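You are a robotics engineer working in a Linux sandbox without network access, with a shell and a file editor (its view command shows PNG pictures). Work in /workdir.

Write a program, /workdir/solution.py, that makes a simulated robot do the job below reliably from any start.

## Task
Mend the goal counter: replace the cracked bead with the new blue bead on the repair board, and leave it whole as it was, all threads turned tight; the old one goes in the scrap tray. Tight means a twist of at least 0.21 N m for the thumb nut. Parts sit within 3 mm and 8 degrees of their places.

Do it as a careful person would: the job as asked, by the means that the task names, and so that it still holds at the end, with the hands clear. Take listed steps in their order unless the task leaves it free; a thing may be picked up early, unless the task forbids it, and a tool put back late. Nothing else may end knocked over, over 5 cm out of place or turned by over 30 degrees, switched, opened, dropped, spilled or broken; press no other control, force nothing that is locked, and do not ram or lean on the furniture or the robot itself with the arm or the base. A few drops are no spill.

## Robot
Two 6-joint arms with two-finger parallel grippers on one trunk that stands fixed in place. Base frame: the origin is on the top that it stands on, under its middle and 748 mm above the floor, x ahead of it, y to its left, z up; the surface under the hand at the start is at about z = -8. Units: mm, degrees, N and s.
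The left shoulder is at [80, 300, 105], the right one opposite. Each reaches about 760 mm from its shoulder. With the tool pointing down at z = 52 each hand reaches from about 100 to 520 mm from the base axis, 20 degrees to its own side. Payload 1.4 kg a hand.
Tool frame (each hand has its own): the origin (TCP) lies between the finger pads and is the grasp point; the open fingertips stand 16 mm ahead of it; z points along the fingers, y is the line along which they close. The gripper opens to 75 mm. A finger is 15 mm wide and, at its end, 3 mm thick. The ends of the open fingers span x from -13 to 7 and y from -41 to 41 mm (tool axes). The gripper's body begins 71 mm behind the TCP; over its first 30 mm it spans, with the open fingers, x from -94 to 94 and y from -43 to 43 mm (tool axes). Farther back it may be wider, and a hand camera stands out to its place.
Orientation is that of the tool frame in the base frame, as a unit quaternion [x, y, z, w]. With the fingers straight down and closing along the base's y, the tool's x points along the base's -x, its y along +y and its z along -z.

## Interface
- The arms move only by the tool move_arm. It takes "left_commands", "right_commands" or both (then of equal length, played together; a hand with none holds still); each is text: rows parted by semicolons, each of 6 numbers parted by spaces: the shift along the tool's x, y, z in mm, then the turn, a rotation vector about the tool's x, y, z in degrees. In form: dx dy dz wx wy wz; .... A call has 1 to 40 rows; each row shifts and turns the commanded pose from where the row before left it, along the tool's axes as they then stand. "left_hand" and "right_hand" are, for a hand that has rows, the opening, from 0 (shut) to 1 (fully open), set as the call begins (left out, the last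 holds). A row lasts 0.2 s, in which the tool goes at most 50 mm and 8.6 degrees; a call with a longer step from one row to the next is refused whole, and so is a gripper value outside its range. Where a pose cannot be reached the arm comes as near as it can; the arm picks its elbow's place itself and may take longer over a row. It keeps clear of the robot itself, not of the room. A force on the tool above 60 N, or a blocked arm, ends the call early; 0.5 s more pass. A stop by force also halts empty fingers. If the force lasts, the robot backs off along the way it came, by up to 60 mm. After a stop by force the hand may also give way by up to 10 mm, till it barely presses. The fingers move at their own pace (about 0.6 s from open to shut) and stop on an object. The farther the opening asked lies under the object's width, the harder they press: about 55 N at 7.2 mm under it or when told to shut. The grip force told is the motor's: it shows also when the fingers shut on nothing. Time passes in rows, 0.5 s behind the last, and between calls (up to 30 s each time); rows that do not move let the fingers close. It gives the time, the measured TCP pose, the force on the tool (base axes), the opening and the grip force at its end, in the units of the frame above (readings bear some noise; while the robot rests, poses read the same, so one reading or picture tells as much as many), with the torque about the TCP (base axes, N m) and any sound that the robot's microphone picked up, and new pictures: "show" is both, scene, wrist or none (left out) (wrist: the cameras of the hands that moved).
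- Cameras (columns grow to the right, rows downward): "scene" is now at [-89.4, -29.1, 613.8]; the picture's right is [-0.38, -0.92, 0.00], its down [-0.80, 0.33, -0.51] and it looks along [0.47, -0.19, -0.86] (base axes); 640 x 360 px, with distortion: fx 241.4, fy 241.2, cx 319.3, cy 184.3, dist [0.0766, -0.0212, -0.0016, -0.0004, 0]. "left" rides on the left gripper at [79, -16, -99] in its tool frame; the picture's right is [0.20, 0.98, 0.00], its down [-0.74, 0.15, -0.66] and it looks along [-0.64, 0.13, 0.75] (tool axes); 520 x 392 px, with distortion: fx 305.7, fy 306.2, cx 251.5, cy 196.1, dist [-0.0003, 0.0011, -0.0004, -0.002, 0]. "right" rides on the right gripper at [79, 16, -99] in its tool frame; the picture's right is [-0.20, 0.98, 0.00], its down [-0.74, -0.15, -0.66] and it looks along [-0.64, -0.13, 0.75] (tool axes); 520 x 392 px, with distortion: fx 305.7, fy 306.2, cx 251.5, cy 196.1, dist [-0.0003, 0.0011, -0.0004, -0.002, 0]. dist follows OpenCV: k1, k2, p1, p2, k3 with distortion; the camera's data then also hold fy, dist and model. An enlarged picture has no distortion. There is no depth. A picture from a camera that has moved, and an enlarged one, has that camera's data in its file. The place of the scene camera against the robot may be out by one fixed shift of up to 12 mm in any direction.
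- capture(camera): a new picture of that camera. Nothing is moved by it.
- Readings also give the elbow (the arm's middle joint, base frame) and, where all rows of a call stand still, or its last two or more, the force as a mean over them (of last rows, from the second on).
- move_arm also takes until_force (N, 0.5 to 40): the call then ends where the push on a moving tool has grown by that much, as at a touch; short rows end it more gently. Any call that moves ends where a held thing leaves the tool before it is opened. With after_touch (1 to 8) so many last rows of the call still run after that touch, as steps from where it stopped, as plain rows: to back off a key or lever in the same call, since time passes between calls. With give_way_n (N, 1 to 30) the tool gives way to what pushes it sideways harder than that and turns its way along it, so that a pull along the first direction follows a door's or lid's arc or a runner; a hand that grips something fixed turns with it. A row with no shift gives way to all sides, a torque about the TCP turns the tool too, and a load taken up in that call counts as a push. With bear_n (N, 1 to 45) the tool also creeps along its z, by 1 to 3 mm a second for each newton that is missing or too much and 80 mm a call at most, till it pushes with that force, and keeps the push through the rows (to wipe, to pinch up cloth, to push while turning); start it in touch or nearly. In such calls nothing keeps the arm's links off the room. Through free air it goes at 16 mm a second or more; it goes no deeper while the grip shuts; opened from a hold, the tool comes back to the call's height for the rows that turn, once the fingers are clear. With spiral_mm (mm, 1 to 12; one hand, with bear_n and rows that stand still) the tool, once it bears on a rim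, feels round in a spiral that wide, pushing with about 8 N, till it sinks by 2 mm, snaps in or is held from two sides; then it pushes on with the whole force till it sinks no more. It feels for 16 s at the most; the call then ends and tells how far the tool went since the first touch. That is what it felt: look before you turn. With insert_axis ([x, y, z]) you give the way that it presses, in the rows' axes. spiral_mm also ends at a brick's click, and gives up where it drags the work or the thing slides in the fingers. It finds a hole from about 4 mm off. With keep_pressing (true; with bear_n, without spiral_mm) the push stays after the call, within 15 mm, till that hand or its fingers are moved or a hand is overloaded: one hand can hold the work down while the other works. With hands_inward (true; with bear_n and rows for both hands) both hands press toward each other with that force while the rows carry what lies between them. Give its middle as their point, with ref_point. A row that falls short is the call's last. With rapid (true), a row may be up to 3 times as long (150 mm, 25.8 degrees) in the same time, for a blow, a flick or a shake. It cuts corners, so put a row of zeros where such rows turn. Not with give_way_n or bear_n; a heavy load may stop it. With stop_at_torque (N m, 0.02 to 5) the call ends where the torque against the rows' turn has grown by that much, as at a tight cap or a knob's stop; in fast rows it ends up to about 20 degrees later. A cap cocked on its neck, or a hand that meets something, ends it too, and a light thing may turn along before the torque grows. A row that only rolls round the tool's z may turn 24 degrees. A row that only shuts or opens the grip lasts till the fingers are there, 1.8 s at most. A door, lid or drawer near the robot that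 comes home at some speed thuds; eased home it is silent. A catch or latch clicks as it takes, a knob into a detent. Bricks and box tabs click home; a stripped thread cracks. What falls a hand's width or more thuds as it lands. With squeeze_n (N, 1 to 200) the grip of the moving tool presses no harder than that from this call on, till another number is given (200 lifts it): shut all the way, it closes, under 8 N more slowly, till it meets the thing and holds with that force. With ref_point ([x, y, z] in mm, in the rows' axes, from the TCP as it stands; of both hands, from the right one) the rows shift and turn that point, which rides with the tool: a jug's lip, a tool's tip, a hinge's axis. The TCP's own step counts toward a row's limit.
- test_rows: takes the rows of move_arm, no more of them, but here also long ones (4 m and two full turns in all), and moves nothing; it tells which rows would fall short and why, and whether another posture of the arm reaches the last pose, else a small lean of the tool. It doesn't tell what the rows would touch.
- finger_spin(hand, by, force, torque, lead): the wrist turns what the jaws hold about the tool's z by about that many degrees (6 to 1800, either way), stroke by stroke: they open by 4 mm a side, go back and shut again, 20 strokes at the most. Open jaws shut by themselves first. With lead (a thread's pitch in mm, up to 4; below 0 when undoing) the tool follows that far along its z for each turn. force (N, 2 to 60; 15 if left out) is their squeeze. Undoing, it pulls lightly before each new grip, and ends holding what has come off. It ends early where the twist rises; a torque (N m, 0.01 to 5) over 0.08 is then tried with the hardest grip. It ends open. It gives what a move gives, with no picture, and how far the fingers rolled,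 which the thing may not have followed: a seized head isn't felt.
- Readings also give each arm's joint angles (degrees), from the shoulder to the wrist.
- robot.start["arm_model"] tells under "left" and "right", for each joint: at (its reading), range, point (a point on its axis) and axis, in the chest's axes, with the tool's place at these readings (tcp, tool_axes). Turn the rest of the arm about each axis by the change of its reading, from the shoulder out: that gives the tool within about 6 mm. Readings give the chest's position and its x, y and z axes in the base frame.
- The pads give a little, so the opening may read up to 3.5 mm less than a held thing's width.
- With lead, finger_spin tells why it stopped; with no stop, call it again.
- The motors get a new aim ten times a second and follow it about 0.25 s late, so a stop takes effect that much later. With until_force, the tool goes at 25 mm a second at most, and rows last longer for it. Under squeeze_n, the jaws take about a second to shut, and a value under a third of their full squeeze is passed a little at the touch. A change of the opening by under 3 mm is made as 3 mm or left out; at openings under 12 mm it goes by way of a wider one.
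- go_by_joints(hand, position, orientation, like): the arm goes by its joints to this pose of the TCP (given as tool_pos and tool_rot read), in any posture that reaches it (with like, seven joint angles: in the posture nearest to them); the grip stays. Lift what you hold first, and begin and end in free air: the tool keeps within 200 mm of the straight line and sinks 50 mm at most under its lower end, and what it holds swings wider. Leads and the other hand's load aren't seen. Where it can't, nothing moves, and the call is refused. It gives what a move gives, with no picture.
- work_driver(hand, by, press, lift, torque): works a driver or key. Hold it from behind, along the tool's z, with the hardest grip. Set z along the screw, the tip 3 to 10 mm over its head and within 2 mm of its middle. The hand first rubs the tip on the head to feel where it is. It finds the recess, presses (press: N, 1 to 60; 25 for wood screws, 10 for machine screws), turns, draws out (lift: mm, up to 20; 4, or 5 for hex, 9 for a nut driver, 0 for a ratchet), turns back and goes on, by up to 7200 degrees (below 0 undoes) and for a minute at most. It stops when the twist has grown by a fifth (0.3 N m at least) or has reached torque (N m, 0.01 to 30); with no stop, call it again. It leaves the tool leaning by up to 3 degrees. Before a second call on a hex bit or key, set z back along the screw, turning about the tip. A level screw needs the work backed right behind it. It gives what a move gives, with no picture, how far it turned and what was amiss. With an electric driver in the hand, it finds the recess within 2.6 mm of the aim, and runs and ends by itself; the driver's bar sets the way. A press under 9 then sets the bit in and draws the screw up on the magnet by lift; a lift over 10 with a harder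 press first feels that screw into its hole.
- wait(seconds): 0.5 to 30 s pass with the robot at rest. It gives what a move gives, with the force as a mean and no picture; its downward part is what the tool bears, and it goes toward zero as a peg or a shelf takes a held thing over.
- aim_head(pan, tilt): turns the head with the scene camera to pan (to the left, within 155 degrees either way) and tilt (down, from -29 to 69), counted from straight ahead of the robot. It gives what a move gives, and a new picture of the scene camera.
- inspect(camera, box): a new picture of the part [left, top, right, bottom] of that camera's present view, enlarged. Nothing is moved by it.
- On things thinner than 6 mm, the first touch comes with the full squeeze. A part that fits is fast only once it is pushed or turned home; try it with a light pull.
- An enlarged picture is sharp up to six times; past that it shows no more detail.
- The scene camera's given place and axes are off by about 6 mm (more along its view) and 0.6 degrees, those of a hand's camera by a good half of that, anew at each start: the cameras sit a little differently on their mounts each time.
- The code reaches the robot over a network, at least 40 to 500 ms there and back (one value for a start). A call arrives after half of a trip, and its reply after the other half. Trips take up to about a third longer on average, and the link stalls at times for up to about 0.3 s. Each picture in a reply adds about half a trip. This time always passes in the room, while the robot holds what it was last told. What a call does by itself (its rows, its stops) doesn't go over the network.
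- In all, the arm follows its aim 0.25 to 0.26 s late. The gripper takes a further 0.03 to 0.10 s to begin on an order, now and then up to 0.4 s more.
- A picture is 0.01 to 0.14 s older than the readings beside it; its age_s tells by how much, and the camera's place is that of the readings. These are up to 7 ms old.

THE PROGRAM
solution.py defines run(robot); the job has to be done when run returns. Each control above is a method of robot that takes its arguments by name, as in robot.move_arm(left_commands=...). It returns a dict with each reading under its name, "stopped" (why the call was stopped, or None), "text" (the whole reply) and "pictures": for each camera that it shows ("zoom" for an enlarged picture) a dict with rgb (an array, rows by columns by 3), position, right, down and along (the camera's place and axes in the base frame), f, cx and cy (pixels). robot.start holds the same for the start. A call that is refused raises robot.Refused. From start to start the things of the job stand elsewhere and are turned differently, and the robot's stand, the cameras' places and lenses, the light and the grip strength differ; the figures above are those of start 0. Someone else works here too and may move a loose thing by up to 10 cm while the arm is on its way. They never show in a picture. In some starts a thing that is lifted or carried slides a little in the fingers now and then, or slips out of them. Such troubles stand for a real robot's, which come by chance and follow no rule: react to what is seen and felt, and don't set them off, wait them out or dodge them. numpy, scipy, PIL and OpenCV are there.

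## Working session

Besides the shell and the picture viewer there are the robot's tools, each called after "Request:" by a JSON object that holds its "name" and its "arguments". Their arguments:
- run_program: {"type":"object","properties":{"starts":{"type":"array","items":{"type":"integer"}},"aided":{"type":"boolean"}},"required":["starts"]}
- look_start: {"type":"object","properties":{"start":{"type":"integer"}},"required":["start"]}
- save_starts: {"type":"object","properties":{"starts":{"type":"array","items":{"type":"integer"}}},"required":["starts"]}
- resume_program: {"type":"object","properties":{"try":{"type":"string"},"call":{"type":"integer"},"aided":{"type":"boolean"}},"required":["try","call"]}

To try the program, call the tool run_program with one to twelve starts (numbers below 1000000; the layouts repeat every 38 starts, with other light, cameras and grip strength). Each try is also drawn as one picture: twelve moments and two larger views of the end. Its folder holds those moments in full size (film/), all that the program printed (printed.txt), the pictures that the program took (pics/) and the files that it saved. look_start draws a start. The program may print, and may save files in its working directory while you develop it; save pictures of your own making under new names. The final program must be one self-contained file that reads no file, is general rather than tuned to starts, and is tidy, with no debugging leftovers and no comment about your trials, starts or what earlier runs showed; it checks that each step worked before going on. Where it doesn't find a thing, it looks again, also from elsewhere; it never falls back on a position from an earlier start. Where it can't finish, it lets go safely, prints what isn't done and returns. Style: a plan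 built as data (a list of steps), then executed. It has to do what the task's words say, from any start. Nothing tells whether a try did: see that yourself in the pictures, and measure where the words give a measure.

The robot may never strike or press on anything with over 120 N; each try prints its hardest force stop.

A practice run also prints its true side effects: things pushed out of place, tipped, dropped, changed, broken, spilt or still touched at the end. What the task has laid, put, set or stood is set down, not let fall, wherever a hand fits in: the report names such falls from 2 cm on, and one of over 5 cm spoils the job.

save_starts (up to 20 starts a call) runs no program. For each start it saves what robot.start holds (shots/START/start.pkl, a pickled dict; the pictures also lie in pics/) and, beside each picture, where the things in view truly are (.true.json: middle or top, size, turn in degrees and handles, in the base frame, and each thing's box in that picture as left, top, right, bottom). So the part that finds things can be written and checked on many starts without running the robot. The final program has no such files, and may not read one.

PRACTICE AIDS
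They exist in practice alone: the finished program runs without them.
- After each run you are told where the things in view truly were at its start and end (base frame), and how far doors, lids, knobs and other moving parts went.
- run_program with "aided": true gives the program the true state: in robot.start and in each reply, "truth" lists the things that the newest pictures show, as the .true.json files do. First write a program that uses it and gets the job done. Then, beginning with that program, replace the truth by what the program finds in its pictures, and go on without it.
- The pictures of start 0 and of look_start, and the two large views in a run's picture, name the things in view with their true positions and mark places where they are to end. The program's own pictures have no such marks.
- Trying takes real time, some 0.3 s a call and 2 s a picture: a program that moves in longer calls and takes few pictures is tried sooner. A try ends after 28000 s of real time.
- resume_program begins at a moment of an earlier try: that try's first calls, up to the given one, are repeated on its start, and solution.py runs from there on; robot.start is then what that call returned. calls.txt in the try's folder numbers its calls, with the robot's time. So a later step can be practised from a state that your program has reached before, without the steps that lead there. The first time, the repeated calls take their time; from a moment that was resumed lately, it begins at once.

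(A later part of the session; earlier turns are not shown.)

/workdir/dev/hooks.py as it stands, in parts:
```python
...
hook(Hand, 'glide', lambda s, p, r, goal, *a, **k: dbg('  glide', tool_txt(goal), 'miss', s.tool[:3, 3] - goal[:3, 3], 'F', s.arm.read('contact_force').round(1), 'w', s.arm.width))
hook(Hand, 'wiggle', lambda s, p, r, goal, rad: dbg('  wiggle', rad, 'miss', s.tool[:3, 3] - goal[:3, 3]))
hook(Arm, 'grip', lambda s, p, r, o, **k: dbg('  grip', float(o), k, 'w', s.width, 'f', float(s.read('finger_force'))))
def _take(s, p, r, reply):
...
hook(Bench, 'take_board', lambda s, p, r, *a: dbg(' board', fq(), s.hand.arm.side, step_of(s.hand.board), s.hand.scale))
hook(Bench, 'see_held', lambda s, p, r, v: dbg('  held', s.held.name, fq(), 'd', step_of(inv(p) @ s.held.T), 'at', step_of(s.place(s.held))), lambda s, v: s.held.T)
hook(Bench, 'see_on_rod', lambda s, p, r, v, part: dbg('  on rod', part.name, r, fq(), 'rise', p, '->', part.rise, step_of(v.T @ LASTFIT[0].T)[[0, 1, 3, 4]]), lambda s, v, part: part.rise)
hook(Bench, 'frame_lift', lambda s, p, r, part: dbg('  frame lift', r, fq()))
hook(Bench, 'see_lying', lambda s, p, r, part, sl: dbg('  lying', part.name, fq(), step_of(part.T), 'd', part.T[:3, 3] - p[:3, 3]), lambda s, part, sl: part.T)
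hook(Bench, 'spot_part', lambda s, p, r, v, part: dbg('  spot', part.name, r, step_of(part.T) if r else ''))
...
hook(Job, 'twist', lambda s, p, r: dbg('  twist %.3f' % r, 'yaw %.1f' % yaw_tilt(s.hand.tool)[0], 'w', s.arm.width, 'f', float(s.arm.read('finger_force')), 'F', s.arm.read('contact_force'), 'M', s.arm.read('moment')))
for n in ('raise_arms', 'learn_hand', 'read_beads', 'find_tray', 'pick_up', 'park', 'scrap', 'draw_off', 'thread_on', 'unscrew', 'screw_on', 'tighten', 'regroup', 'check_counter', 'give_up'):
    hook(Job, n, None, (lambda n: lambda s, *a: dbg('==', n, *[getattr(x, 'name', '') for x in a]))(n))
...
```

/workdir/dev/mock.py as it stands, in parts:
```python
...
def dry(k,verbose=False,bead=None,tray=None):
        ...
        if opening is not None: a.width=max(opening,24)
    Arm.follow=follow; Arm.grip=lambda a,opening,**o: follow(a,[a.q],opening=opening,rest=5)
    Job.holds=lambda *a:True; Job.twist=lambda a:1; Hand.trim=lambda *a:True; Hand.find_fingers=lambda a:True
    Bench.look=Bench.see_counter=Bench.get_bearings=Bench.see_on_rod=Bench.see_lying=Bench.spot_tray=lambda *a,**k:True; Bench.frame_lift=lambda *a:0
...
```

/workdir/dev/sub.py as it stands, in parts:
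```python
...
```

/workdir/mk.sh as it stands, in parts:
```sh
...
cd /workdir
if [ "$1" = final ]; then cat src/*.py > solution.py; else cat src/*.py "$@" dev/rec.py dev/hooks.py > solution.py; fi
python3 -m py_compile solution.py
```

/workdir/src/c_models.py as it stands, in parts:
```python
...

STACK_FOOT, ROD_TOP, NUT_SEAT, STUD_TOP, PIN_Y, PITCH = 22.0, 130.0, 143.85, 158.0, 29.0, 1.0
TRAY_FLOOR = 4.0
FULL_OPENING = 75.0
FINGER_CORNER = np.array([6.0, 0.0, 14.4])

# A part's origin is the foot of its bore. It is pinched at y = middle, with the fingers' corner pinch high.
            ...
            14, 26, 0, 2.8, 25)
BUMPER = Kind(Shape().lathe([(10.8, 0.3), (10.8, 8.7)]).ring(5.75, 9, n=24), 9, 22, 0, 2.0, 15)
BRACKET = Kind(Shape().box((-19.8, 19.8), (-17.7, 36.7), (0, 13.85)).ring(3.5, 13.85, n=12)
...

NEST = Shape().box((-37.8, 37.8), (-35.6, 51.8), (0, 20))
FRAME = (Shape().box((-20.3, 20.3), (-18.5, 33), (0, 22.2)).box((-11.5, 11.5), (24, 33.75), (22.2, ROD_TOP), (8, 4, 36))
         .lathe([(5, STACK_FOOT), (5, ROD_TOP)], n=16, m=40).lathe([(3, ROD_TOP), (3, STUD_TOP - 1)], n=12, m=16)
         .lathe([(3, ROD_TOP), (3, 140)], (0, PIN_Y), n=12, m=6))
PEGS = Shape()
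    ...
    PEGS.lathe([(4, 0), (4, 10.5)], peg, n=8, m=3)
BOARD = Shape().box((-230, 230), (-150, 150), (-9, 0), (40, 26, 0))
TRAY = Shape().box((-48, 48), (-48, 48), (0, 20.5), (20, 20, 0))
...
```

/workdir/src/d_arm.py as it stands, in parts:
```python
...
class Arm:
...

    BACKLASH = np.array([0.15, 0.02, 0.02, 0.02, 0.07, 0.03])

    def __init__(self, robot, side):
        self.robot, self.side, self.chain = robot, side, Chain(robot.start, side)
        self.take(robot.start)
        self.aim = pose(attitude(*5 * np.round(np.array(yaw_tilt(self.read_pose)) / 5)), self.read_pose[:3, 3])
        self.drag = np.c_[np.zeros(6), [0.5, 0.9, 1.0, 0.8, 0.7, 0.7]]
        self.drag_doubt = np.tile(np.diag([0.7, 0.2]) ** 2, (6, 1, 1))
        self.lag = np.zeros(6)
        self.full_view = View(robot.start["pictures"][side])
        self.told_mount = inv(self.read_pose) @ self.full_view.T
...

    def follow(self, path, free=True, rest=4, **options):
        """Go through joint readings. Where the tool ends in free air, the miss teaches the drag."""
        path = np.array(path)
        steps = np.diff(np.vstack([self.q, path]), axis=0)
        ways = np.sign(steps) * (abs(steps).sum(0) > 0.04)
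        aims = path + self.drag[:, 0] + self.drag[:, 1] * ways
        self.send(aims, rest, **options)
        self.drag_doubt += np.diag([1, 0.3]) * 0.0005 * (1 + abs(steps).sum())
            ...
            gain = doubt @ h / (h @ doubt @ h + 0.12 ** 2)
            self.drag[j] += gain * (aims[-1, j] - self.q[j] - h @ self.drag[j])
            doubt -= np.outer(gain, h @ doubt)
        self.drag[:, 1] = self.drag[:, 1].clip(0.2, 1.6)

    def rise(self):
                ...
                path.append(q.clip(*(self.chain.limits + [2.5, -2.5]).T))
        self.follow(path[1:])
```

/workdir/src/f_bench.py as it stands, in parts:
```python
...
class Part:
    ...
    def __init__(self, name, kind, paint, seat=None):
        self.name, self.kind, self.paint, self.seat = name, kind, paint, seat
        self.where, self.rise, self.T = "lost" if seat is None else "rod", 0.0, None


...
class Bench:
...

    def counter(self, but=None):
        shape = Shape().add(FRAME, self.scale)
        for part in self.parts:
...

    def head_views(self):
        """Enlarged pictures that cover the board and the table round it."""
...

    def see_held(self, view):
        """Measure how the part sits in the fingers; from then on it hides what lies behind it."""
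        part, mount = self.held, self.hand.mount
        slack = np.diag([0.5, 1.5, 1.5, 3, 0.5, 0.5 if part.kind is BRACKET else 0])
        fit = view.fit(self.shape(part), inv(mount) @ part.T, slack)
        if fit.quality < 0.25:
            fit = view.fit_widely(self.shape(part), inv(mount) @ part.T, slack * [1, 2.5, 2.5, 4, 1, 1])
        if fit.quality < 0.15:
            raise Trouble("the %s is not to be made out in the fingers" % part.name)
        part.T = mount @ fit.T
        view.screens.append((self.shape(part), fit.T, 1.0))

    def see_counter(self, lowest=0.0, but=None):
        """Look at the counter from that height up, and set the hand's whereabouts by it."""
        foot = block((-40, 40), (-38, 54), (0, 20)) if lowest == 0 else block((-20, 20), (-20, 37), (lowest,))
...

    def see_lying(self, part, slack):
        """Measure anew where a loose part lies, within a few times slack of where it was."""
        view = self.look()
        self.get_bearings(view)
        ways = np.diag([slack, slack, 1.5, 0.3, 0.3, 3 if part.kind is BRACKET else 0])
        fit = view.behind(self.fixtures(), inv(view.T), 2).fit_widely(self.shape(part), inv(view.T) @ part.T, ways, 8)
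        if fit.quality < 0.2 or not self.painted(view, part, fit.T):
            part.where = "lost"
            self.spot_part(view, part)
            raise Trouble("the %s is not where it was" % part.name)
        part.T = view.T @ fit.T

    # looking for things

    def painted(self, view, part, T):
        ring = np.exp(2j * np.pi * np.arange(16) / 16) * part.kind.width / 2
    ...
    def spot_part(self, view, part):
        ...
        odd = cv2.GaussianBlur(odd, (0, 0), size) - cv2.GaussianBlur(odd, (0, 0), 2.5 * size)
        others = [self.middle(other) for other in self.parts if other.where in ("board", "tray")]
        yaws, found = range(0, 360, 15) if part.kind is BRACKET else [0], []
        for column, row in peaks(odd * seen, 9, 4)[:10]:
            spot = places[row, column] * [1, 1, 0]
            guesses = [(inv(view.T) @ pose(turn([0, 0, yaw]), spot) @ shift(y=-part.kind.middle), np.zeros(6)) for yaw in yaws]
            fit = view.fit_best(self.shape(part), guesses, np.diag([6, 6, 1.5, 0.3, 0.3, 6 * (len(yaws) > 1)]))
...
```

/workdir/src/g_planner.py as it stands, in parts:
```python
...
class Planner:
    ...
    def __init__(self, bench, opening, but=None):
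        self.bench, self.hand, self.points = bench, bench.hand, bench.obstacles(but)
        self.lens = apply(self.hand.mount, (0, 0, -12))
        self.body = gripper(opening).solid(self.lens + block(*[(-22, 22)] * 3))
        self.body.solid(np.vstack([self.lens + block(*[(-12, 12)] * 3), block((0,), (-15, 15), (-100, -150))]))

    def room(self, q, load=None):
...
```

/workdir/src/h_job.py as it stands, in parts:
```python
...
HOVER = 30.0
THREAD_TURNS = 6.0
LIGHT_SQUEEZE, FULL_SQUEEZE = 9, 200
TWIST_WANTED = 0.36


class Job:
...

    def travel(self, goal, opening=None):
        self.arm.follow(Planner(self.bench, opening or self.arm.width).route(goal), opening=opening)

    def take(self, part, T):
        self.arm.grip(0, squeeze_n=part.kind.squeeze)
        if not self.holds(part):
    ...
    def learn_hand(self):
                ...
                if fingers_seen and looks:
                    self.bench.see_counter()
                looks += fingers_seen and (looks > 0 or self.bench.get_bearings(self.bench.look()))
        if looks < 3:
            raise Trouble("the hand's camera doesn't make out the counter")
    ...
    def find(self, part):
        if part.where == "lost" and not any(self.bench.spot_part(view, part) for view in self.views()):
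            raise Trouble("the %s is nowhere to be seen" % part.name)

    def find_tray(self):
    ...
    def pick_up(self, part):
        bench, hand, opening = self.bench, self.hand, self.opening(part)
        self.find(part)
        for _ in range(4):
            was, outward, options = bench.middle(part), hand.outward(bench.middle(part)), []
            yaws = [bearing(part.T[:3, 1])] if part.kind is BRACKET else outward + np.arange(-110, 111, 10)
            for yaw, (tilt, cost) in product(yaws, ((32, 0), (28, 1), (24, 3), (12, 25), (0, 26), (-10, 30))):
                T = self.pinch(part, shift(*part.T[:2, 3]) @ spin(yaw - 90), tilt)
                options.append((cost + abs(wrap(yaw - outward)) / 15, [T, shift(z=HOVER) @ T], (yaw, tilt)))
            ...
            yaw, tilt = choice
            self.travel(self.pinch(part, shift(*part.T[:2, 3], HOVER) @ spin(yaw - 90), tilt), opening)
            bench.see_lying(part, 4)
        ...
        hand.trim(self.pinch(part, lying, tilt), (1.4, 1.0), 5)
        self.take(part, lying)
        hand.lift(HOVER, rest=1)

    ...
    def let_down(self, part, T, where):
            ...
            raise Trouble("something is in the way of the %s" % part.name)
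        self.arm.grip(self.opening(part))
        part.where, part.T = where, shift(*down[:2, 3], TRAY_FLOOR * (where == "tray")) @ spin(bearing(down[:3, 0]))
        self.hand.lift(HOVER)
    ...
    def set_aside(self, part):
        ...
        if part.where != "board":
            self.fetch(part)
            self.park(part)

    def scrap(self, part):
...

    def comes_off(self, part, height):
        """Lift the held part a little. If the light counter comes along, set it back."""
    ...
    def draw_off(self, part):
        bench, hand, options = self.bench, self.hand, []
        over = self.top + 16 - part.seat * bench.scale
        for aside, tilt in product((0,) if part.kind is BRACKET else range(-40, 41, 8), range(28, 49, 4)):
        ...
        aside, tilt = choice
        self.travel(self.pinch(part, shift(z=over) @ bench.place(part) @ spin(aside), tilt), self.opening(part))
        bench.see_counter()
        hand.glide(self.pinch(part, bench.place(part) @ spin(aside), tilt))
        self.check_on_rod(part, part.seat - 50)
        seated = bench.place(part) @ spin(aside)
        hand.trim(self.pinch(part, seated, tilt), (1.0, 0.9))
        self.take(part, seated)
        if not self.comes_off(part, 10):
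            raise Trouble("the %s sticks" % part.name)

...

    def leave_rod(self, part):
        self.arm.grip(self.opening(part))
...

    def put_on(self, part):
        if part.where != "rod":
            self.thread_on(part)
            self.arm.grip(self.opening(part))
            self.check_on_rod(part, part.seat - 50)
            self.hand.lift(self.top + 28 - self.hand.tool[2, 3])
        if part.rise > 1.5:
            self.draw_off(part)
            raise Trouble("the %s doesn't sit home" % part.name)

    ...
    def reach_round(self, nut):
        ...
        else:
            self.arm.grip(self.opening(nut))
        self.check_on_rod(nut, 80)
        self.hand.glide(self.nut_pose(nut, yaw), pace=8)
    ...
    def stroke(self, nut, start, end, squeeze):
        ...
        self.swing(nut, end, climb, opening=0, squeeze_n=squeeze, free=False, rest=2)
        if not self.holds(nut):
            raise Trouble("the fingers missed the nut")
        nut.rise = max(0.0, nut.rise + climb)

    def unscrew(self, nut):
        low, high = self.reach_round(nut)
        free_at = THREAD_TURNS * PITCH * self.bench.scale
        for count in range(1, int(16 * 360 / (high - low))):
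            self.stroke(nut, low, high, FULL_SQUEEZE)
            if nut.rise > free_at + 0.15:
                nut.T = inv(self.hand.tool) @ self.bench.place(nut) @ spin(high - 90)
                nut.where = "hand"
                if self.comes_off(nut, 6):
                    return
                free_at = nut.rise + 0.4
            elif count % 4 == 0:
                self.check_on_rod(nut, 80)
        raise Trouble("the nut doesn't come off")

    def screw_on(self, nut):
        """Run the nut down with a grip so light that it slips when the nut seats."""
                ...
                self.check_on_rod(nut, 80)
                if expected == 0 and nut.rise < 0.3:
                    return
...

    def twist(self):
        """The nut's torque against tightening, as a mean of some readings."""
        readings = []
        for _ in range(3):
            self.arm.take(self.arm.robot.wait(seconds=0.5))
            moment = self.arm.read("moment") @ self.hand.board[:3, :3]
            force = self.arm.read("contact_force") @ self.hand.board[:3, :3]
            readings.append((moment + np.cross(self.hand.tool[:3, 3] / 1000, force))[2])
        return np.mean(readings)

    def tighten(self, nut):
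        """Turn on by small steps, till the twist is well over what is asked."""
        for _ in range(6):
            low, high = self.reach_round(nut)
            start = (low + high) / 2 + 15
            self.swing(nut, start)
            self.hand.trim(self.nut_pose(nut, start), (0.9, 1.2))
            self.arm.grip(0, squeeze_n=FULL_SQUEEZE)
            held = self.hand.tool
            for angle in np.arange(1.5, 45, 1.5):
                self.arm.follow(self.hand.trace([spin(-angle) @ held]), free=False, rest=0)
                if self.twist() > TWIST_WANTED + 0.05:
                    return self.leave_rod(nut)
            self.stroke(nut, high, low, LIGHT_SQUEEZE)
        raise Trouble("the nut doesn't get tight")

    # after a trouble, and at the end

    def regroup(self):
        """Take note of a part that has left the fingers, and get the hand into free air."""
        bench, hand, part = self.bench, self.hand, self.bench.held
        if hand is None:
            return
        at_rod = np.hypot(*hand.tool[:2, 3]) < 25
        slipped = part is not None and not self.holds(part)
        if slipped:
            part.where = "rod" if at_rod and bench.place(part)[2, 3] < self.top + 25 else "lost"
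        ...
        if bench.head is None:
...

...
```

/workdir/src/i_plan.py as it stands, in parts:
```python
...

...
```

```bash
cd /workdir && cp -r src src_016 && cat > /tmp/e1.py <<'E'
exec(open('dev/sub.py').read())
# ---- models
sub('c','STACK_FOOT, ROD_TOP, NUT_SEAT, STUD_TOP, PIN_Y, PITCH = 22.0, 130.0, 143.85, 158.0, 29.0, 1.0\nTRAY_FLOOR = 4.0',
 'STACK_FOOT, ROD_TOP, PIN_TOP, NUT_SEAT, STUD_TOP = 22.0, 130.0, 143.5, 143.85, 158.0\nPIN_Y, PITCH, THREAD_TURNS = 29.0, 1.0, 6.3\nTRAY_FLOOR, NEST_TOP, TABLE = 4.0, 20.0, -9.0',
 '9, 22, 0, 2.0, 15)','9, 22, 0, 2.0, 7)',
 '(-35.6, 51.8), (0, 20))','(-35.6, 51.8), (0, NEST_TOP))',
 '(3, 140)], (0, PIN_Y)','(3, PIN_TOP - 1)], (0, PIN_Y)',
 '(-150, 150), (-9, 0)','(-150, 150), (TABLE, 0)')
s=open('src/c_models.py').read()
s+='''def gripper_and_camera(width, mount):
    lens = apply(mount, (0, 0, -12))
    return gripper(width).solid(lens + 22 * CUBE).solid(np.vstack([lens + 12 * CUBE, block((0,), (-15, 15), (-100, -150))]))


'''
s=s.replace('FULL_OPENING = 75.0\n','FULL_OPENING = 75.0\nCUBE = block(*[(-1, 1)] * 3)\n')
open('src/c_models.py','w').write(s)
sub('g','''        self.lens = apply(self.hand.mount, (0, 0, -12))
        self.body = gripper(opening).solid(self.lens + block(*[(-22, 22)] * 3))
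        self.body.solid(np.vstack([self.lens + block(*[(-12, 12)] * 3), block((0,), (-15, 15), (-100, -150))]))
''','''        self.lens, self.body = apply(self.hand.mount, (0, 0, -12)), gripper_and_camera(opening, self.hand.mount)
''')
# ---- arm
sub('d','''0.07, 0.03])

''','''0.07, 0.03])
    STIFFNESS = np.radians([80, 80, 80, 10, 10, 10])

''','''        self.drag = np.c_[np.zeros(6), [0.5, 0.9, 1.0, 0.8, 0.7, 0.7]]
        self.drag_doubt = np.tile(np.diag([0.7, 0.2]) ** 2, (6, 1, 1))
        self.lag = np.zeros(6)
''','''        self.drag = np.c_[np.zeros(6), [0.45, 0.75, 0.7, 0.7, 0.65, 0.6]]
        self.drag_doubt = np.tile(np.diag([0.35, 0.2]) ** 2, (6, 1, 1))
        self.lag, self.shut, self.load_width = np.zeros(6), False, 0.0
''')
redef('d','send','''
    def anchor(self):
        """Set the commanded pose outright; rows only add to it."""
        self.aim = self.read_pose
        self.take(self.robot.go_by_joints(hand=self.side, position=self.read("tool_pos").tolist(),
                                          orientation=self.read("tool_rot").tolist(),
                                          like=self.read("joint angles").tolist()))

    def send(self, aims, rest, opening=None, fingers_first=False, **options):
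        """Command joint aims, one a row, then rest for some rows."""
        rows = [np.zeros(6)] * 3 * fingers_first
        for goal in map(self.chain.forward, aims):
            whole, origin = step_of(inv(self.aim) @ goal), self.aim
            n = int(max(np.linalg.norm(whole[:3]) / 48, np.linalg.norm(whole[3:]) / 8.4)) + 1
            for i in range(n):
                last, self.aim = self.aim, blend(origin, goal, (i + 1) / n)
                rows.append(step_of(inv(last) @ self.aim))
        rows += [np.zeros(6)] * rest
        if opening is not None:
            options[self.side + "_hand"] = float(np.clip(opening / FULL_OPENING, 0, 1))
            self.shut, self.load_width = opening == 0, 0.0
        for i in range(0, len(rows), 40):
            options[self.side + "_commands"] = "; ".join(" ".join("%.4f" % v for v in row) for row in rows[i:i + 40])
            self.take(self.robot.move_arm(**options))
            reason = self.reply["stopped"] or "out of reach" * ("out of reach" in self.reply["text"])
            if reason:
                self.anchor()
            if self.width < self.load_width or "left the tool" in reason:
                self.load_width = 0.0
                raise Trouble("it slipped out of the fingers")
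            if reason:
                raise Trouble("the arm stopped: %s" % reason)
''')
redef('d','grip','''
    def grip(self, opening, squeeze=FULL_SQUEEZE):
        """Move the fingers while the joints go slack. A light grip shuts slowly."""
        self.send([self.q + self.drag[:, 0]], 5 if squeeze > 8 else 12, opening, squeeze_n=squeeze)
''')
sub('d','''    def follow(self, path, free=True, rest=4, **options):
        """Go through joint readings. Where the tool ends in free air, the miss teaches the drag."""
''','''    def follow(self, path, free=True, rest=4, press=0.0, **options):
        """Go through joint readings, pressing down by so many N. In free air, the miss teaches the drag."""
''','''        aims = path + self.drag[:, 0] + self.drag[:, 1] * ways
''','''        tool, points, axes = self.chain.links(self.q)
        levers = np.cross(axes, points - tool[:3, 3])[:, 2] / 1000
        aims = path + self.drag[:, 0] + self.drag[:, 1] * ways + np.outer(press, levers / self.STIFFNESS)
''','''gain * (aims[-1, j] - self.q[j] - h @ self.drag[j])''','''gain * np.clip(aims[-1, j] - self.q[j] - h @ self.drag[j], -0.8, 0.8)''',
'''        self.drag[:, 1] = self.drag[:, 1].clip(0.2, 1.6)''','''        self.drag = self.drag.clip([-1.5, 0.2], [1.5, 1.6])''',
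'''        self.follow(path[1:])
''','''        self.follow(path[1:], free=False)
        self.anchor()
''')
sub('c','FULL_OPENING = 75.0','FULL_OPENING, FULL_SQUEEZE = 75.0, 200')
# ---- hand
redef('e','glide','''
    def glide(self, goal, pace=10, free=True, rest=4):
        """Go straight to a pose, at about pace mm a row."""
        start = self.tool
        gap = step_of(inv(start) @ goal)
        length = np.hypot(np.linalg.norm(gap[:3]), 4 * np.linalg.norm(gap[3:])) / pace
        self.arm.follow(self.trace([blend(start, goal, t) for t in eased(length)]), free, rest)
        if free and np.linalg.norm((self.tool - goal)[:3, 3]) > 11:
            raise Trouble("something holds the hand up")
''')
redef('e','wiggle','''
    def wiggle(self, goal, radius, sway):
        """Circle level round a pose and sway round the rod, pressing down lightly at first, then harder."""
        t = np.linspace(0, 1, 29)[1:]
        circle = radius * np.minimum(0.3 + t, 6 * (1 - t)) * np.exp(8j * np.pi * t)
        poses = [shift(c.real, c.imag) @ spin(yaw) @ goal for c, yaw in zip(circle, sway * np.sin(5 * np.pi * t))]
        self.arm.follow(self.trace(poses), free=False, rest=2, press=0.3 + 3 * t ** 1.5)
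''')
E
python3 /tmp/e1.py; grep -n 'stroke' runs/016_start[34]/dbg.txt | sed -n '25,28p;60,63p' | cut -c1-200
```

```text
runs/016_start3/dbg.txt:340:[294 752]   stroke 108->-2 got -1.7 w 28.20 f 11.70 M [-0.02  0.05  0.07] off [ 0.46  0.05 -0.14] rise 3.36
runs/016_start3/dbg.txt:341:[296 763]   stroke 108->-2 got -1.6 w 28.80 f 10.60 M [ 0.02  0.03  0.06] off [-0.14  0.53  0.60] rise 3.06
runs/016_start3/dbg.txt:344:[299 775]   stroke 108->-2 got -1.8 w 28.80 f 11.20 M [-0.02 -0.02  0.03] off [-0.22  0.21  0.90] rise 2.94
runs/016_start3/dbg.txt:345:[301 786]   stroke 108->-2 got -1.7 w 28.20 f 11.60 M [ 0.05  0.07  0.03] off [ 0.01  0.16  1.13] rise 2.64
runs/016_start4/dbg.txt:356:[314 817]   stroke 135->5 got 5.0 w 26.90 f 8.00 M [ 0.04  0.00  0.05] off [-0.60  0.45 -0.03] rise 4.70
runs/016_start4/dbg.txt:357:[316 830]   stroke 135->5 got 4.5 w 27.40 f 11.00 M [ 0.02 -0.02  0.08] off [-0.28  0.83 -0.60] rise 4.36
runs/016_start4/dbg.txt:359:[319 843]   stroke 135->5 got 4.8 w 27.40 f 10.40 M [ 0.02 -0.09  0.06] off [-1.90  1.42 -1.81] rise 4.02
runs/016_start4/dbg.txt:361:[322 857]   stroke 135->5 got 5.0 w 26.70 f 12.60 M [ 0.00  0.02  0.06] off [ 0.92 -0.64  0.42] rise 3.68
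```

```bash
cd /workdir && cat > /tmp/e2.py <<'E'
exec(open('dev/sub.py').read())
redef('d','grip','''
    def open(self, opening):
        """Open the fingers while the joints go slack."""
        self.send([self.q + self.drag[:, 0]], 5, opening)

    def grip(self, squeeze):
        """Shut the fingers while the joints go slack. A light grip shuts slowly."""
        self.send([self.q + self.drag[:, 0]], 5 if squeeze > 8 else 12, 0, squeeze_n=squeeze)
''')
# ---- bench
sub('f','''        self.where, self.rise, self.T = "lost" if seat is None else "rod", 0.0, None
''','''        self.where, self.rise, self.T, self.missed_at = "lost" if seat is None else "rod", 0.0, None, []
''','''    def counter(self, but=None):
''','''    def floor(self, point):
        """The height of what a loose part lies on at that point."""
        x, y = point[:2] / self.scale
        if abs(x) < 38 and abs(y - 8) < 44:
            return NEST_TOP * self.scale
        in_tray = self.tray is not None and abs(apply(inv(self.tray), point)[:2]).max() < 46
        return TRAY_FLOOR * in_tray + TABLE * self.scale * (abs(x) > 230 or abs(y) > 150)

    def ledge(self, part):
        """The height under the stud's top at which a part can catch on its way down the rod."""
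        return self.scale * (PIN_TOP if part.kind is BRACKET else ROD_TOP)

    def counter(self, but=None):
''')
redef('f','head_views','''
    def arms_shape(self):
        """Both arms as rough solids in the base frame."""
        shape = Shape()
        for arm in self.arms:
            tool, joints, _ = arm.chain.links(arm.q)
            shape.add(gripper_and_camera(arm.width, arm.told_mount), T=tool)
            for a, b in zip(joints, joints[1:]):
                shape.solid(np.vstack([a + 25 * CUBE, b + 25 * CUBE]))
        return shape

    def head_views(self):
        """Enlarged pictures that cover the board and the table round it."""
        camera = pose(self.head[:3, :3], self.scale * self.head[:3, 3])
        for x, y in ((-130, -40), (130, -40), (-130, 130), (130, 130), (-130, -210), (130, -210), (-350, 0), (350, 0)):
            view = self.head_zoom(apply(inv(camera), block((x - 120, x + 120), (y - 95, y + 95), (0,))))
            view.T, view.screens = camera, [(self.arms_shape(), inv(view.T), 10)]
            yield view
''')
redef('f','see_held','''
    def see_held(self, view):
        """Measure how the part sits in the fingers; from then on it hides what lies behind it."""
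        part, mount, shape = self.held, self.hand.mount, self.shape(self.held)
        slack = np.diag([0.5, 1.5, 1.5, 3, 0.5, 0.5 if part.kind is BRACKET else 0])
        past_counter = view.behind(self.counter(), inv(view.T), 0)
        fit = past_counter.fit(shape, inv(mount) @ part.T, slack)
        if fit.quality < 0.25:
            slid = past_counter.fit_widely(shape, inv(mount) @ part.T, slack * [1, 2.5, 2.5, 4, 1, 1])
            fit = slid if slid.quality > max(0.3, fit.quality + 0.12) else fit
        if fit.quality > 0.15:
            part.T = mount @ fit.T
        view.screens.append((shape, inv(mount) @ part.T, 1.0))
''')
redef('f','see_on_rod','''
    def see_on_rod(self, view, part, caught=False):
        """Measure how high a part sits over its seat; caught, if it may have stuck on its ledge."""
        view, shape = view.behind(self.counter(part), inv(view.T), -0.3), self.shape(part)
        fit = view.fit(shape, inv(view.T) @ self.place(part), np.diag([0.3, 0.3, 1.2, 0.3, 0.3, 0.5]))
        if caught:
            high = view.fit(shape, inv(view.T) @ shift(z=self.ledge(part)), np.diag([1.5, 1.5, 1, 4, 4, 3]))
            fit = high if high.quality > max(0.3, fit.quality) and high.count > 40 else fit
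        if fit.quality > 0.15:
            part.rise = (view.T @ fit.T)[2, 3] - part.seat * self.scale
        return fit.quality > 0.15
''')
redef('f','frame_lift','''
    def frame_lift(self, z, risen):
        """How far the counter has come up out of its nest along with a part that was taken at height z."""
        view = self.look(block((-24, 24), (-22, 40), (z - 45, max(z + 35, 140))))
        guesses = [(inv(view.T) @ shift(z=share * risen), np.zeros(6)) for share in (0, 0.5, 1)]
        fit = view.fit_best(self.counter(), guesses, np.diag([0.7, 0.7, 1.5, 0.4, 0.4, 0.5]))
        return (view.T @ fit.T)[2, 3]
''')
redef('f','see_lying','''
    def see_lying(self, part, slack):
        """Measure anew where a loose part lies, within a few times slack of where it was."""
        view = self.look()
        self.get_bearings(view)
        guess = shift(z=self.floor(self.middle(part)) - part.T[2, 3]) @ part.T
        ways = np.diag([slack, slack, 1.0, 0.3, 0.3, 3 if part.kind is BRACKET else 0])
        fit = view.behind(self.fixtures(), inv(view.T), 1).fit_widely(self.shape(part), inv(view.T) @ guess, ways, 8)
        if fit.quality < 0.2 or not self.painted(view, part, fit.T):
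            part.missed_at.append(self.middle(part))
            part.where = "lost"
            self.spot_part(view, part)
            raise Trouble("the %s is not where it was" % part.name)
        part.T, part.missed_at = view.T @ fit.T, []
''')
sub('f','''        others = [self.middle(other) for other in self.parts if other.where in ("board", "tray")]
        yaws, found = range(0, 360, 15) if part.kind is BRACKET else [0], []
        for column, row in peaks(odd * seen, 9, 4)[:10]:
            spot = places[row, column] * [1, 1, 0]
''','''        others = [self.middle(other) for other in self.parts if other.where in ("board", "tray")] + part.missed_at
        yaws, found = range(0, 360, 15) if part.kind is BRACKET else [0], []
        for column, row in peaks(odd * seen, 9, 4)[:10]:
            place = places[row, column]
            sight = place - view.T[:3, 3]
            spot = place * [1, 1, 0] + sight / sight[2] * self.floor(place)
''')
# ---- job
sub('h','''THREAD_TURNS = 6.0
LIGHT_SQUEEZE, FULL_SQUEEZE = 9, 200
TWIST_WANTED = 0.36
''','''LIGHT_SQUEEZE = 9
# Readings of twist hold the wrist's friction, so both lie well over the 0.21 N m that the nut needs.
TWIST_WANTED, TWIST_ENOUGH = 0.5, 0.38
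''')
redef('h','holds','''
    def feel(self, part):
        """The shut fingers tell whether the part is between them."""
        if self.arm.width < 0.55 * part.kind.width:
            part.where = "lost"
            raise Trouble("the fingers missed the %s" % part.name)

    def hold(self, part, T):
        self.feel(part)
        part.where, part.T, self.arm.load_width = "hand", inv(self.hand.tool) @ T, 0.55 * part.kind.width
''')
redef('h','take','')
redef('h','travel','''
    def travel(self, goal, opening=None):
        self.arm.follow(Planner(self.bench, opening or self.arm.width).route(goal), opening=opening)
        self.hand.trim(goal, (3.5, 5), 2)
''')
sub('h','T = self.pinch(part, shift(*part.T[:2, 3]) @ spin(yaw - 90), tilt)','T = self.pinch(part, shift(*part.T[:3, 3]) @ spin(yaw - 90), tilt)',
'self.travel(self.pinch(part, shift(*part.T[:2, 3], HOVER) @ spin(yaw - 90), tilt), opening)','self.travel(shift(z=HOVER) @ self.pinch(part, shift(*part.T[:3, 3]) @ spin(yaw - 90), tilt), opening)',
'        self.take(part, lying)\n','        self.arm.grip(part.kind.squeeze)\n        self.hold(part, lying)\n',
'''        self.arm.grip(self.opening(part))
        part.where, part.T = where,''','''        self.arm.open(self.opening(part))
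        part.where, part.T = where,''',
'''        self.find(part)
        if part.where != "board":
            self.fetch(part)
            self.park(part)
''','''        self.fetch(part)
        self.park(part)
''','''        bench.see_counter()
        hand.glide(self.pinch(part, bench.place(part) @ spin(aside), tilt))
''','''        self.check_on_rod(part, caught=True)
        hand.glide(self.pinch(part, bench.place(part) @ spin(aside), tilt))
''','''        self.take(part, seated)
        if not self.comes_off(part, 10):
''','''        self.arm.grip(part.kind.squeeze)
        self.hold(part, seated)
        if not self.comes_off(part):
''','''shift(z=over) @ bench.place(part) @ spin(aside), tilt)''','''shift(z=over) @ bench.place(part) @ spin(aside), tilt)''',
'over = self.top + 16 - part.seat * bench.scale','over = self.top + 16 - bench.place(part)[2, 3]')
redef('h','comes_off','''
    def comes_off(self, part):
        """Lift the held part off the rod by stages. If the light counter comes along, set it back."""
        bench, hand = self.bench, self.hand
        start, z = hand.tool, bench.place(part)[2, 3]
        for height in (10, 18):
            hand.glide(shift(z=height) @ start, pace=3, free=False)
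            risen = hand.tool[2, 3] - start[2, 3]
            if bench.frame_lift(z, risen) > max(2.5, risen / 3):
                break
            if risen > 7:
                hand.glide(shift(z=self.top + 22 - z) @ start, pace=8)
                return True
        hand.glide(shift(z=-1) @ start, pace=3, free=False)
        part.where, part.rise = "rod", z - part.seat * bench.scale
        return False
''')
redef('h','check_on_rod','''
    def check_on_rod(self, part, lowest=0.0, caught=False):
        return self.bench.see_on_rod(self.bench.see_counter(lowest, part), part, caught)
''')
redef('h','thread_on','''
    def pass_ledge(self, part, ledge, over_it):
        """Lower the held part past a ledge; where it catches, wiggle it in ever wider circles."""
        self.hand.glide(shift(z=-7) @ over_it, pace=4, free=False, rest=2)
        for radius in (1.6, 2.6, 4, None):
            if self.bench.place(part)[2, 3] < ledge - 3.5:
                return
            if radius:
                self.hand.wiggle(over_it, radius, radius * (part.kind is BRACKET))
        raise Trouble("the %s doesn't go on" % part.name)

    def thread_on(self, part):
        """Bring a part's bore over the stud and carry it down the rod; tells whether it went all the way."""
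        bench, hand = self.bench, self.hand
        self.fetch(part)
        part.rise = THREAD_TURNS * PITCH * bench.scale * (part.kind is NUT)
        rest = part.seat * bench.scale + part.rise
        choice = self.way_down(part, rest)
        if choice is None:
            self.park(part)
            raise Trouble("the %s has to be taken another way" % part.name)
        aside, short = choice

        def at(z):
            return shift(z=z) @ spin(aside) @ inv(part.T)

        self.travel(at(self.top + 20))
        bench.see_counter(60)
        hand.glide(at(self.top + 6), pace=5)
        bench.see_counter(95)
        hand.trim(at(self.top + 4), (1.2, 2) if part.kind in (BEAD, BUMPER) else (0.5, 1.5))
        for ledge in (self.top, bench.ledge(part)):
            if ledge > rest:
                self.pass_ledge(part, ledge, at(ledge))
        hand.glide(at(rest + short - 0.5), pace=8, free=False, rest=2)
        down = bench.place(part)[2, 3] < rest + short + 4
        part.where = "rod"
        return down
''')
redef('h','leave_rod','''
    def leave_rod(self):
        self.hand.lift(self.top + 28 - self.hand.tool[2, 3])
''')
redef('h','put_on','''
    def put_on(self, part):
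        felt = self.thread_on(part)
        self.arm.open(self.opening(part))
        seen = self.check_on_rod(part, part.seat - 50)
        self.leave_rod()
        if part.rise > 1.5 or not (seen or felt):
            raise Trouble("the %s doesn't sit home" % part.name)
''')
sub('h','''            self.arm.grip(self.opening(nut))
''','''            self.arm.open(self.opening(nut))
''','''        if not self.holds(nut):
            raise Trouble("the fingers missed the nut")
''','''        self.feel(nut)
''')
redef('h','unscrew','''
    def unscrew(self, nut):
        low, high = self.reach_round(nut)
        thread = THREAD_TURNS * PITCH * self.bench.scale
        for count in range(1, int(16 * 360 / (high - low))):
            self.stroke(nut, low, high, FULL_SQUEEZE)
            if nut.rise > thread + 0.3:
                nut.rise = thread
                self.hold(nut, self.bench.place(nut) @ spin(high - 90))
                if self.comes_off(nut):
                    return
                nut.rise = thread - 0.2
            elif count % 4 == 0 and nut.rise < thread - 0.5:
                self.check_on_rod(nut, 80)
        raise Trouble("the nut doesn't come off")
''')
sub('h','if expected == 0 and nut.rise < 0.3:','if expected == 0 and nut.rise < 0.5:')
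redef('h','twist','''
    def twist(self):
        """The nut's torque against tightening, as the mean of two readings."""
        readings = []
        for _ in range(2):
            self.arm.take(self.arm.robot.wait(seconds=0.5))
            moment = self.arm.read("moment") @ self.hand.board[:3, :3]
            force = self.arm.read("contact_force") @ self.hand.board[:3, :3]
            readings.append((moment + np.cross(self.hand.tool[:3, 3] / 1000, force))[2])
        return np.mean(readings)
''')
redef('h','tighten','''
    def tighten(self, nut):
        """Turn on by small steps with the hardest grip, till the twist is well over what is asked."""
        for _ in range(8):
            low, high = self.reach_round(nut)
            start = min(high, (low + high) / 2 + 40)
            self.swing(nut, start)
            self.hand.trim(self.nut_pose(nut, start), (0.9, 1.2))
            self.arm.grip(FULL_SQUEEZE)
            self.feel(nut)
            held, most = self.hand.tool, 0.0
            for angle in np.arange(6, min(start - low, 85), 6):
                if most < TWIST_WANTED:
                    self.arm.follow(self.hand.trace([spin(-angle) @ held]), free=False, rest=0)
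                    most = max(most, self.twist())
            if most > TWIST_ENOUGH:
                self.arm.open(self.opening(nut))
                return self.leave_rod()
        raise Trouble("the nut doesn't get tight")
''')
redef('h','regroup','''
    def regroup(self):
        """Take note of a part that has left the fingers, and get the hand into free air."""
        bench, hand, part = self.bench, self.hand, self.bench.held
        if hand is None:
            return
        at_rod = np.hypot(*hand.tool[:2, 3]) < 25
        if part and not self.arm.load_width:
            part.where = "rod" if at_rod and bench.place(part)[2, 3] < self.top + 30 else "lost"
        elif part and at_rod and bench.place(part)[2, 3] < self.top - 3:
            self.comes_off(part)
        if self.arm.shut and not bench.held:
            self.arm.open(max(self.arm.width + 14, self.opening(part or bench.nut)))
        clear = self.top + 36 if at_rod else 45
        if hand.tool[2, 3] < clear - 5:
            hand.lift(clear - hand.tool[2, 3])
        if bench.head is None:
            self.stand_back()
            bench.find_counter()
            self.learn_hand()
''')
sub('i','ATTEMPTS = 6','ATTEMPTS = 8')
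sub('dev/hooks.py',"lambda s, p, r, goal, rad: dbg('  wiggle', rad, 'miss', s.tool[:3, 3] - goal[:3, 3]))","lambda s, p, r, goal, rad, sw: dbg('  wiggle', rad, 'miss', s.tool[:3, 3] - goal[:3, 3], 'F', s.arm.read('contact_force').round(1)))",
"hook(Arm, 'grip', lambda s, p, r, o, **k: dbg('  grip', float(o), k,","hook(Arm, 'open', lambda s, p, r, o: dbg('  open', float(o), 'w', s.width) if abs(s.width - o) > 1 else None)\nhook(Arm, 'anchor', lambda s, p, r: dbg('  anchor', step_of(inv(s.aim) @ s.read_pose)))\nhook(Arm, 'grip', lambda s, p, r, o: dbg('  grip', o,",
"lambda s, p, r, v, part: dbg('  on rod'","lambda s, p, r, v, part, c=0: dbg('  on rod'","lambda s, v, part: part.rise)","lambda s, v, part, c=0: part.rise)",
"lambda s, p, r, part: dbg('  frame lift', r, fq()))","lambda s, p, r, z, risen: dbg('  frame lift', r, 'of', risen, fq()))")
sub('dev/mock.py',"Arm.follow=follow; Arm.grip=lambda a,opening,**o: follow(a,[a.q],opening=opening,rest=5)","Arm.follow=follow; Arm.open=lambda a,opening: follow(a,[a.q],opening=opening,rest=5); Arm.grip=lambda a,s: a.open(0); Arm.anchor=lambda a:0","Job.holds=lambda *a:True; ","")
E
python3 /tmp/e2.py && python3 dev/mock.py q 4 0; grep -n 'holds\|\.grip(' src/*.py
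```

```text
4 l True r305 o70 st34 t790 cpu3 sw130 dr:0,28/14 dr:0,28/4 dr:0,28/6 dr:0,28/6 dr:0,28/6 pi:99,32/11 wa:0,0/6 wa:0,0/6 wa:0,0/5 wa:0,0/4 wa:0,0/13 wa:0,0/8 sw130 sw130
0 r True r281 o63 st47 t793 cpu3 sw130 dr:0,28/14 dr:0,28/4 dr:0,28/6 dr:0,28/6 dr:0,28/4 pi:54,32/15 wa:0,0/6 wa:0,0/5 wa:0,0/5 wa:0,0/4 wa:0,0/14 wa:0,0/8 sw130 sw130
src/e_hand.py:109:            raise Trouble("something holds the hand up")
src/h_job.py:147:        self.arm.grip(part.kind.squeeze)
src/h_job.py:251:        self.arm.grip(part.kind.squeeze)
src/h_job.py:403:            self.arm.grip(FULL_SQUEEZE)
```

```bash
cd /workdir && python3 - <<'E'
exec(open('dev/sub.py').read())
sub('h','''        at_rod = np.hypot(*hand.tool[:2, 3]) < 25
        if part and not self.arm.load_width:
            part.where = "rod" if at_rod and bench.place(part)[2, 3] < self.top + 30 else "lost"
''','''        off_rod = np.hypot(*hand.tool[:2, 3])
        at_rod = off_rod < 25
        if part and not self.arm.load_width:
            part.where = "rod" if at_rod or off_rod < 50 and hand.tool[2, 3] > self.top else "lost"
''','''        if part.where == "lost" and not any(self.bench.spot_part(view, part) for view in self.views()):
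''','''        if part.where == "lost" and not any(self.bench.spot_part(view, part) for view in self.views()):
            part.missed_at = []
''')
E
./mk.sh dev/o_survey.py; cat dev/o_survey.py
```

```text
def repair_plan(bench):
    B = bench.hand.board
    print('scale %.3f' % bench.scale, 'bead', bench.new_bead.T[:3, 3], 'tray', step_of(bench.tray)[[0, 1, 5]], [b.name[:2] for b in bench.beads])
    return []
```

Request:
{"name": "run_program", "arguments": {"starts": [1], "aided": true}}

```text
start 1: the program ran to its end; ended at 43 s after 21 calls; force stops 0; side effects: none; picture: runs/018_start1/film.png
truly, at the start (base frame, mm): rubber bumper middle [335.0, 343.0, 33.0], turned -94.0 degrees; blue bead middle [335.0, 343.0, 44.0], turned -94.0 degrees; blue bead middle [335.0, 343.0, 57.0], turned -94.0 degrees; blue bead middle [335.0, 343.0, 83.0], turned -94.0 degrees; white bead middle [335.0, 343.0, 96.0], turned -94.0 degrees; rubber bumper middle [335.0, 343.0, 107.0], turned -94.0 degrees; end bracket middle [344.0, 343.0, 137.0], turned -94.0 degrees; thumb nut middle [335.0, 343.0, 150.0], turned -94.0 degrees; cracked bead middle [335.0, 343.0, 70.0], turned -94.0 degrees; scrap top [297.0, 204.0, 12.0], turned -94.0 degrees; counter frame middle [343.0, 343.0, 83.0], turned -94.0 degrees; repair board middle [335.0, 343.0, 13.0], turned -94.0 degrees; scrap tray middle [297.0, 204.0, 19.0], turned -94.0 degrees; linen napkin middle [320.0, -178.0, 16.0], its own corners [[343.0, -165.0, 0.0], [353.0, -264.0, 2.0], [374.0, -260.0, 20.0], [342.0, -46.0, 0.0]], 28% lying open; guest tray leaflet middle [566.0, -224.0, 132.0], turned -94.0 degrees; goal counter leaflet middle [599.0, 336.0, 132.0], turned -94.0 degrees
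truly, at the end (base frame, mm): rubber bumper middle [335.0, 343.0, 33.0], turned -94.0 degrees; blue bead middle [335.0, 343.0, 44.0], turned -94.0 degrees; blue bead middle [335.0, 343.0, 57.0], turned -94.0 degrees; blue bead middle [294.0, 496.0, 14.0], turned 10.0 degrees; blue bead middle [335.0, 343.0, 83.0], turned -94.0 degrees; white bead middle [335.0, 343.0, 96.0], turned -94.0 degrees; rubber bumper middle [335.0, 343.0, 107.0], turned -94.0 degrees; end bracket middle [344.0, 343.0, 137.0], turned -94.0 degrees; thumb nut middle [335.0, 343.0, 150.0], turned -94.0 degrees; cracked bead middle [335.0, 343.0, 70.0], turned -94.0 degrees; scrap top [297.0, 204.0, 12.0], turned -94.0 degrees; counter frame middle [343.0, 343.0, 83.0], turned -94.0 degrees; repair board middle [335.0, 343.0, 13.0], turned -94.0 degrees; scrap tray middle [297.0, 204.0, 19.0], turned -94.0 degrees; linen napkin middle [320.0, -178.0, 16.0], its own corners [[343.0, -165.0, 0.0], [353.0, -264.0, 2.0], [374.0, -260.0, 20.0], [342.0, -46.0, 0.0]], 28% lying open; guest tray leaflet middle [566.0, -224.0, 132.0], turned -94.0 degrees
scale 0.940 bead [-149.27  -51.89    0.08] tray [139.50 -26.46   0.18] ['bl', 'bl', 'cr', 'bl', 'wh']
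The counter is mended.
cpu 6 calls 21
```

```bash
cd /workdir && ./dbg.sh 018_start1 0 100 'locate' | cut -c1-120; ./mk.sh
```

```text
0 == raise_arms
2 anchor [-0.2 0.1 0.1 0 0 -0.1]
4 anchor [-0.2 0.1 0.1 0 0 0.1]
6 board q0.39/901 left [325.9 335.4 4 -0.8 -0.2 -94] 0.94
6 == learn_hand
7 travel [17.3 -83.2 225] y102 t27 miss [-0.5 0.8 -0.1] w 74.90
8 fingers q0.70/152 [-7.6 -1.4 7.2 0.1 0 0.1]
10 travel [30.1 -39.9 205] y127 t20 miss [-0.9 0.3 -2.6] w 74.90
12 travel [-12 -48.5 205] y76 t20 miss [1.2 -0.9 0.5] w 74.90
14 travel [-12.5 -84.1 110] y82 t12 miss [0.8 1.7 0.7] w 74.90
16 travel [50.9 -68.1 130] y127 t12 miss [0.9 -1.2 -1.1] w 74.90
17 == read_beads
18 beads ['blue bead', 'blue bead', 'cracked bead', 'blue bead', 'white bead']
19 travel [39.1 -19.6 282.3] y95 t41 miss [0.2 -0.1 1.7] w 74.90
19 == find_tray
20 tray q0.38/27 [139.5 -26.5 0 0 0 0.2]
21 spot new bead [-149.3 -51.9 0.1 -0.1 0 0]
```

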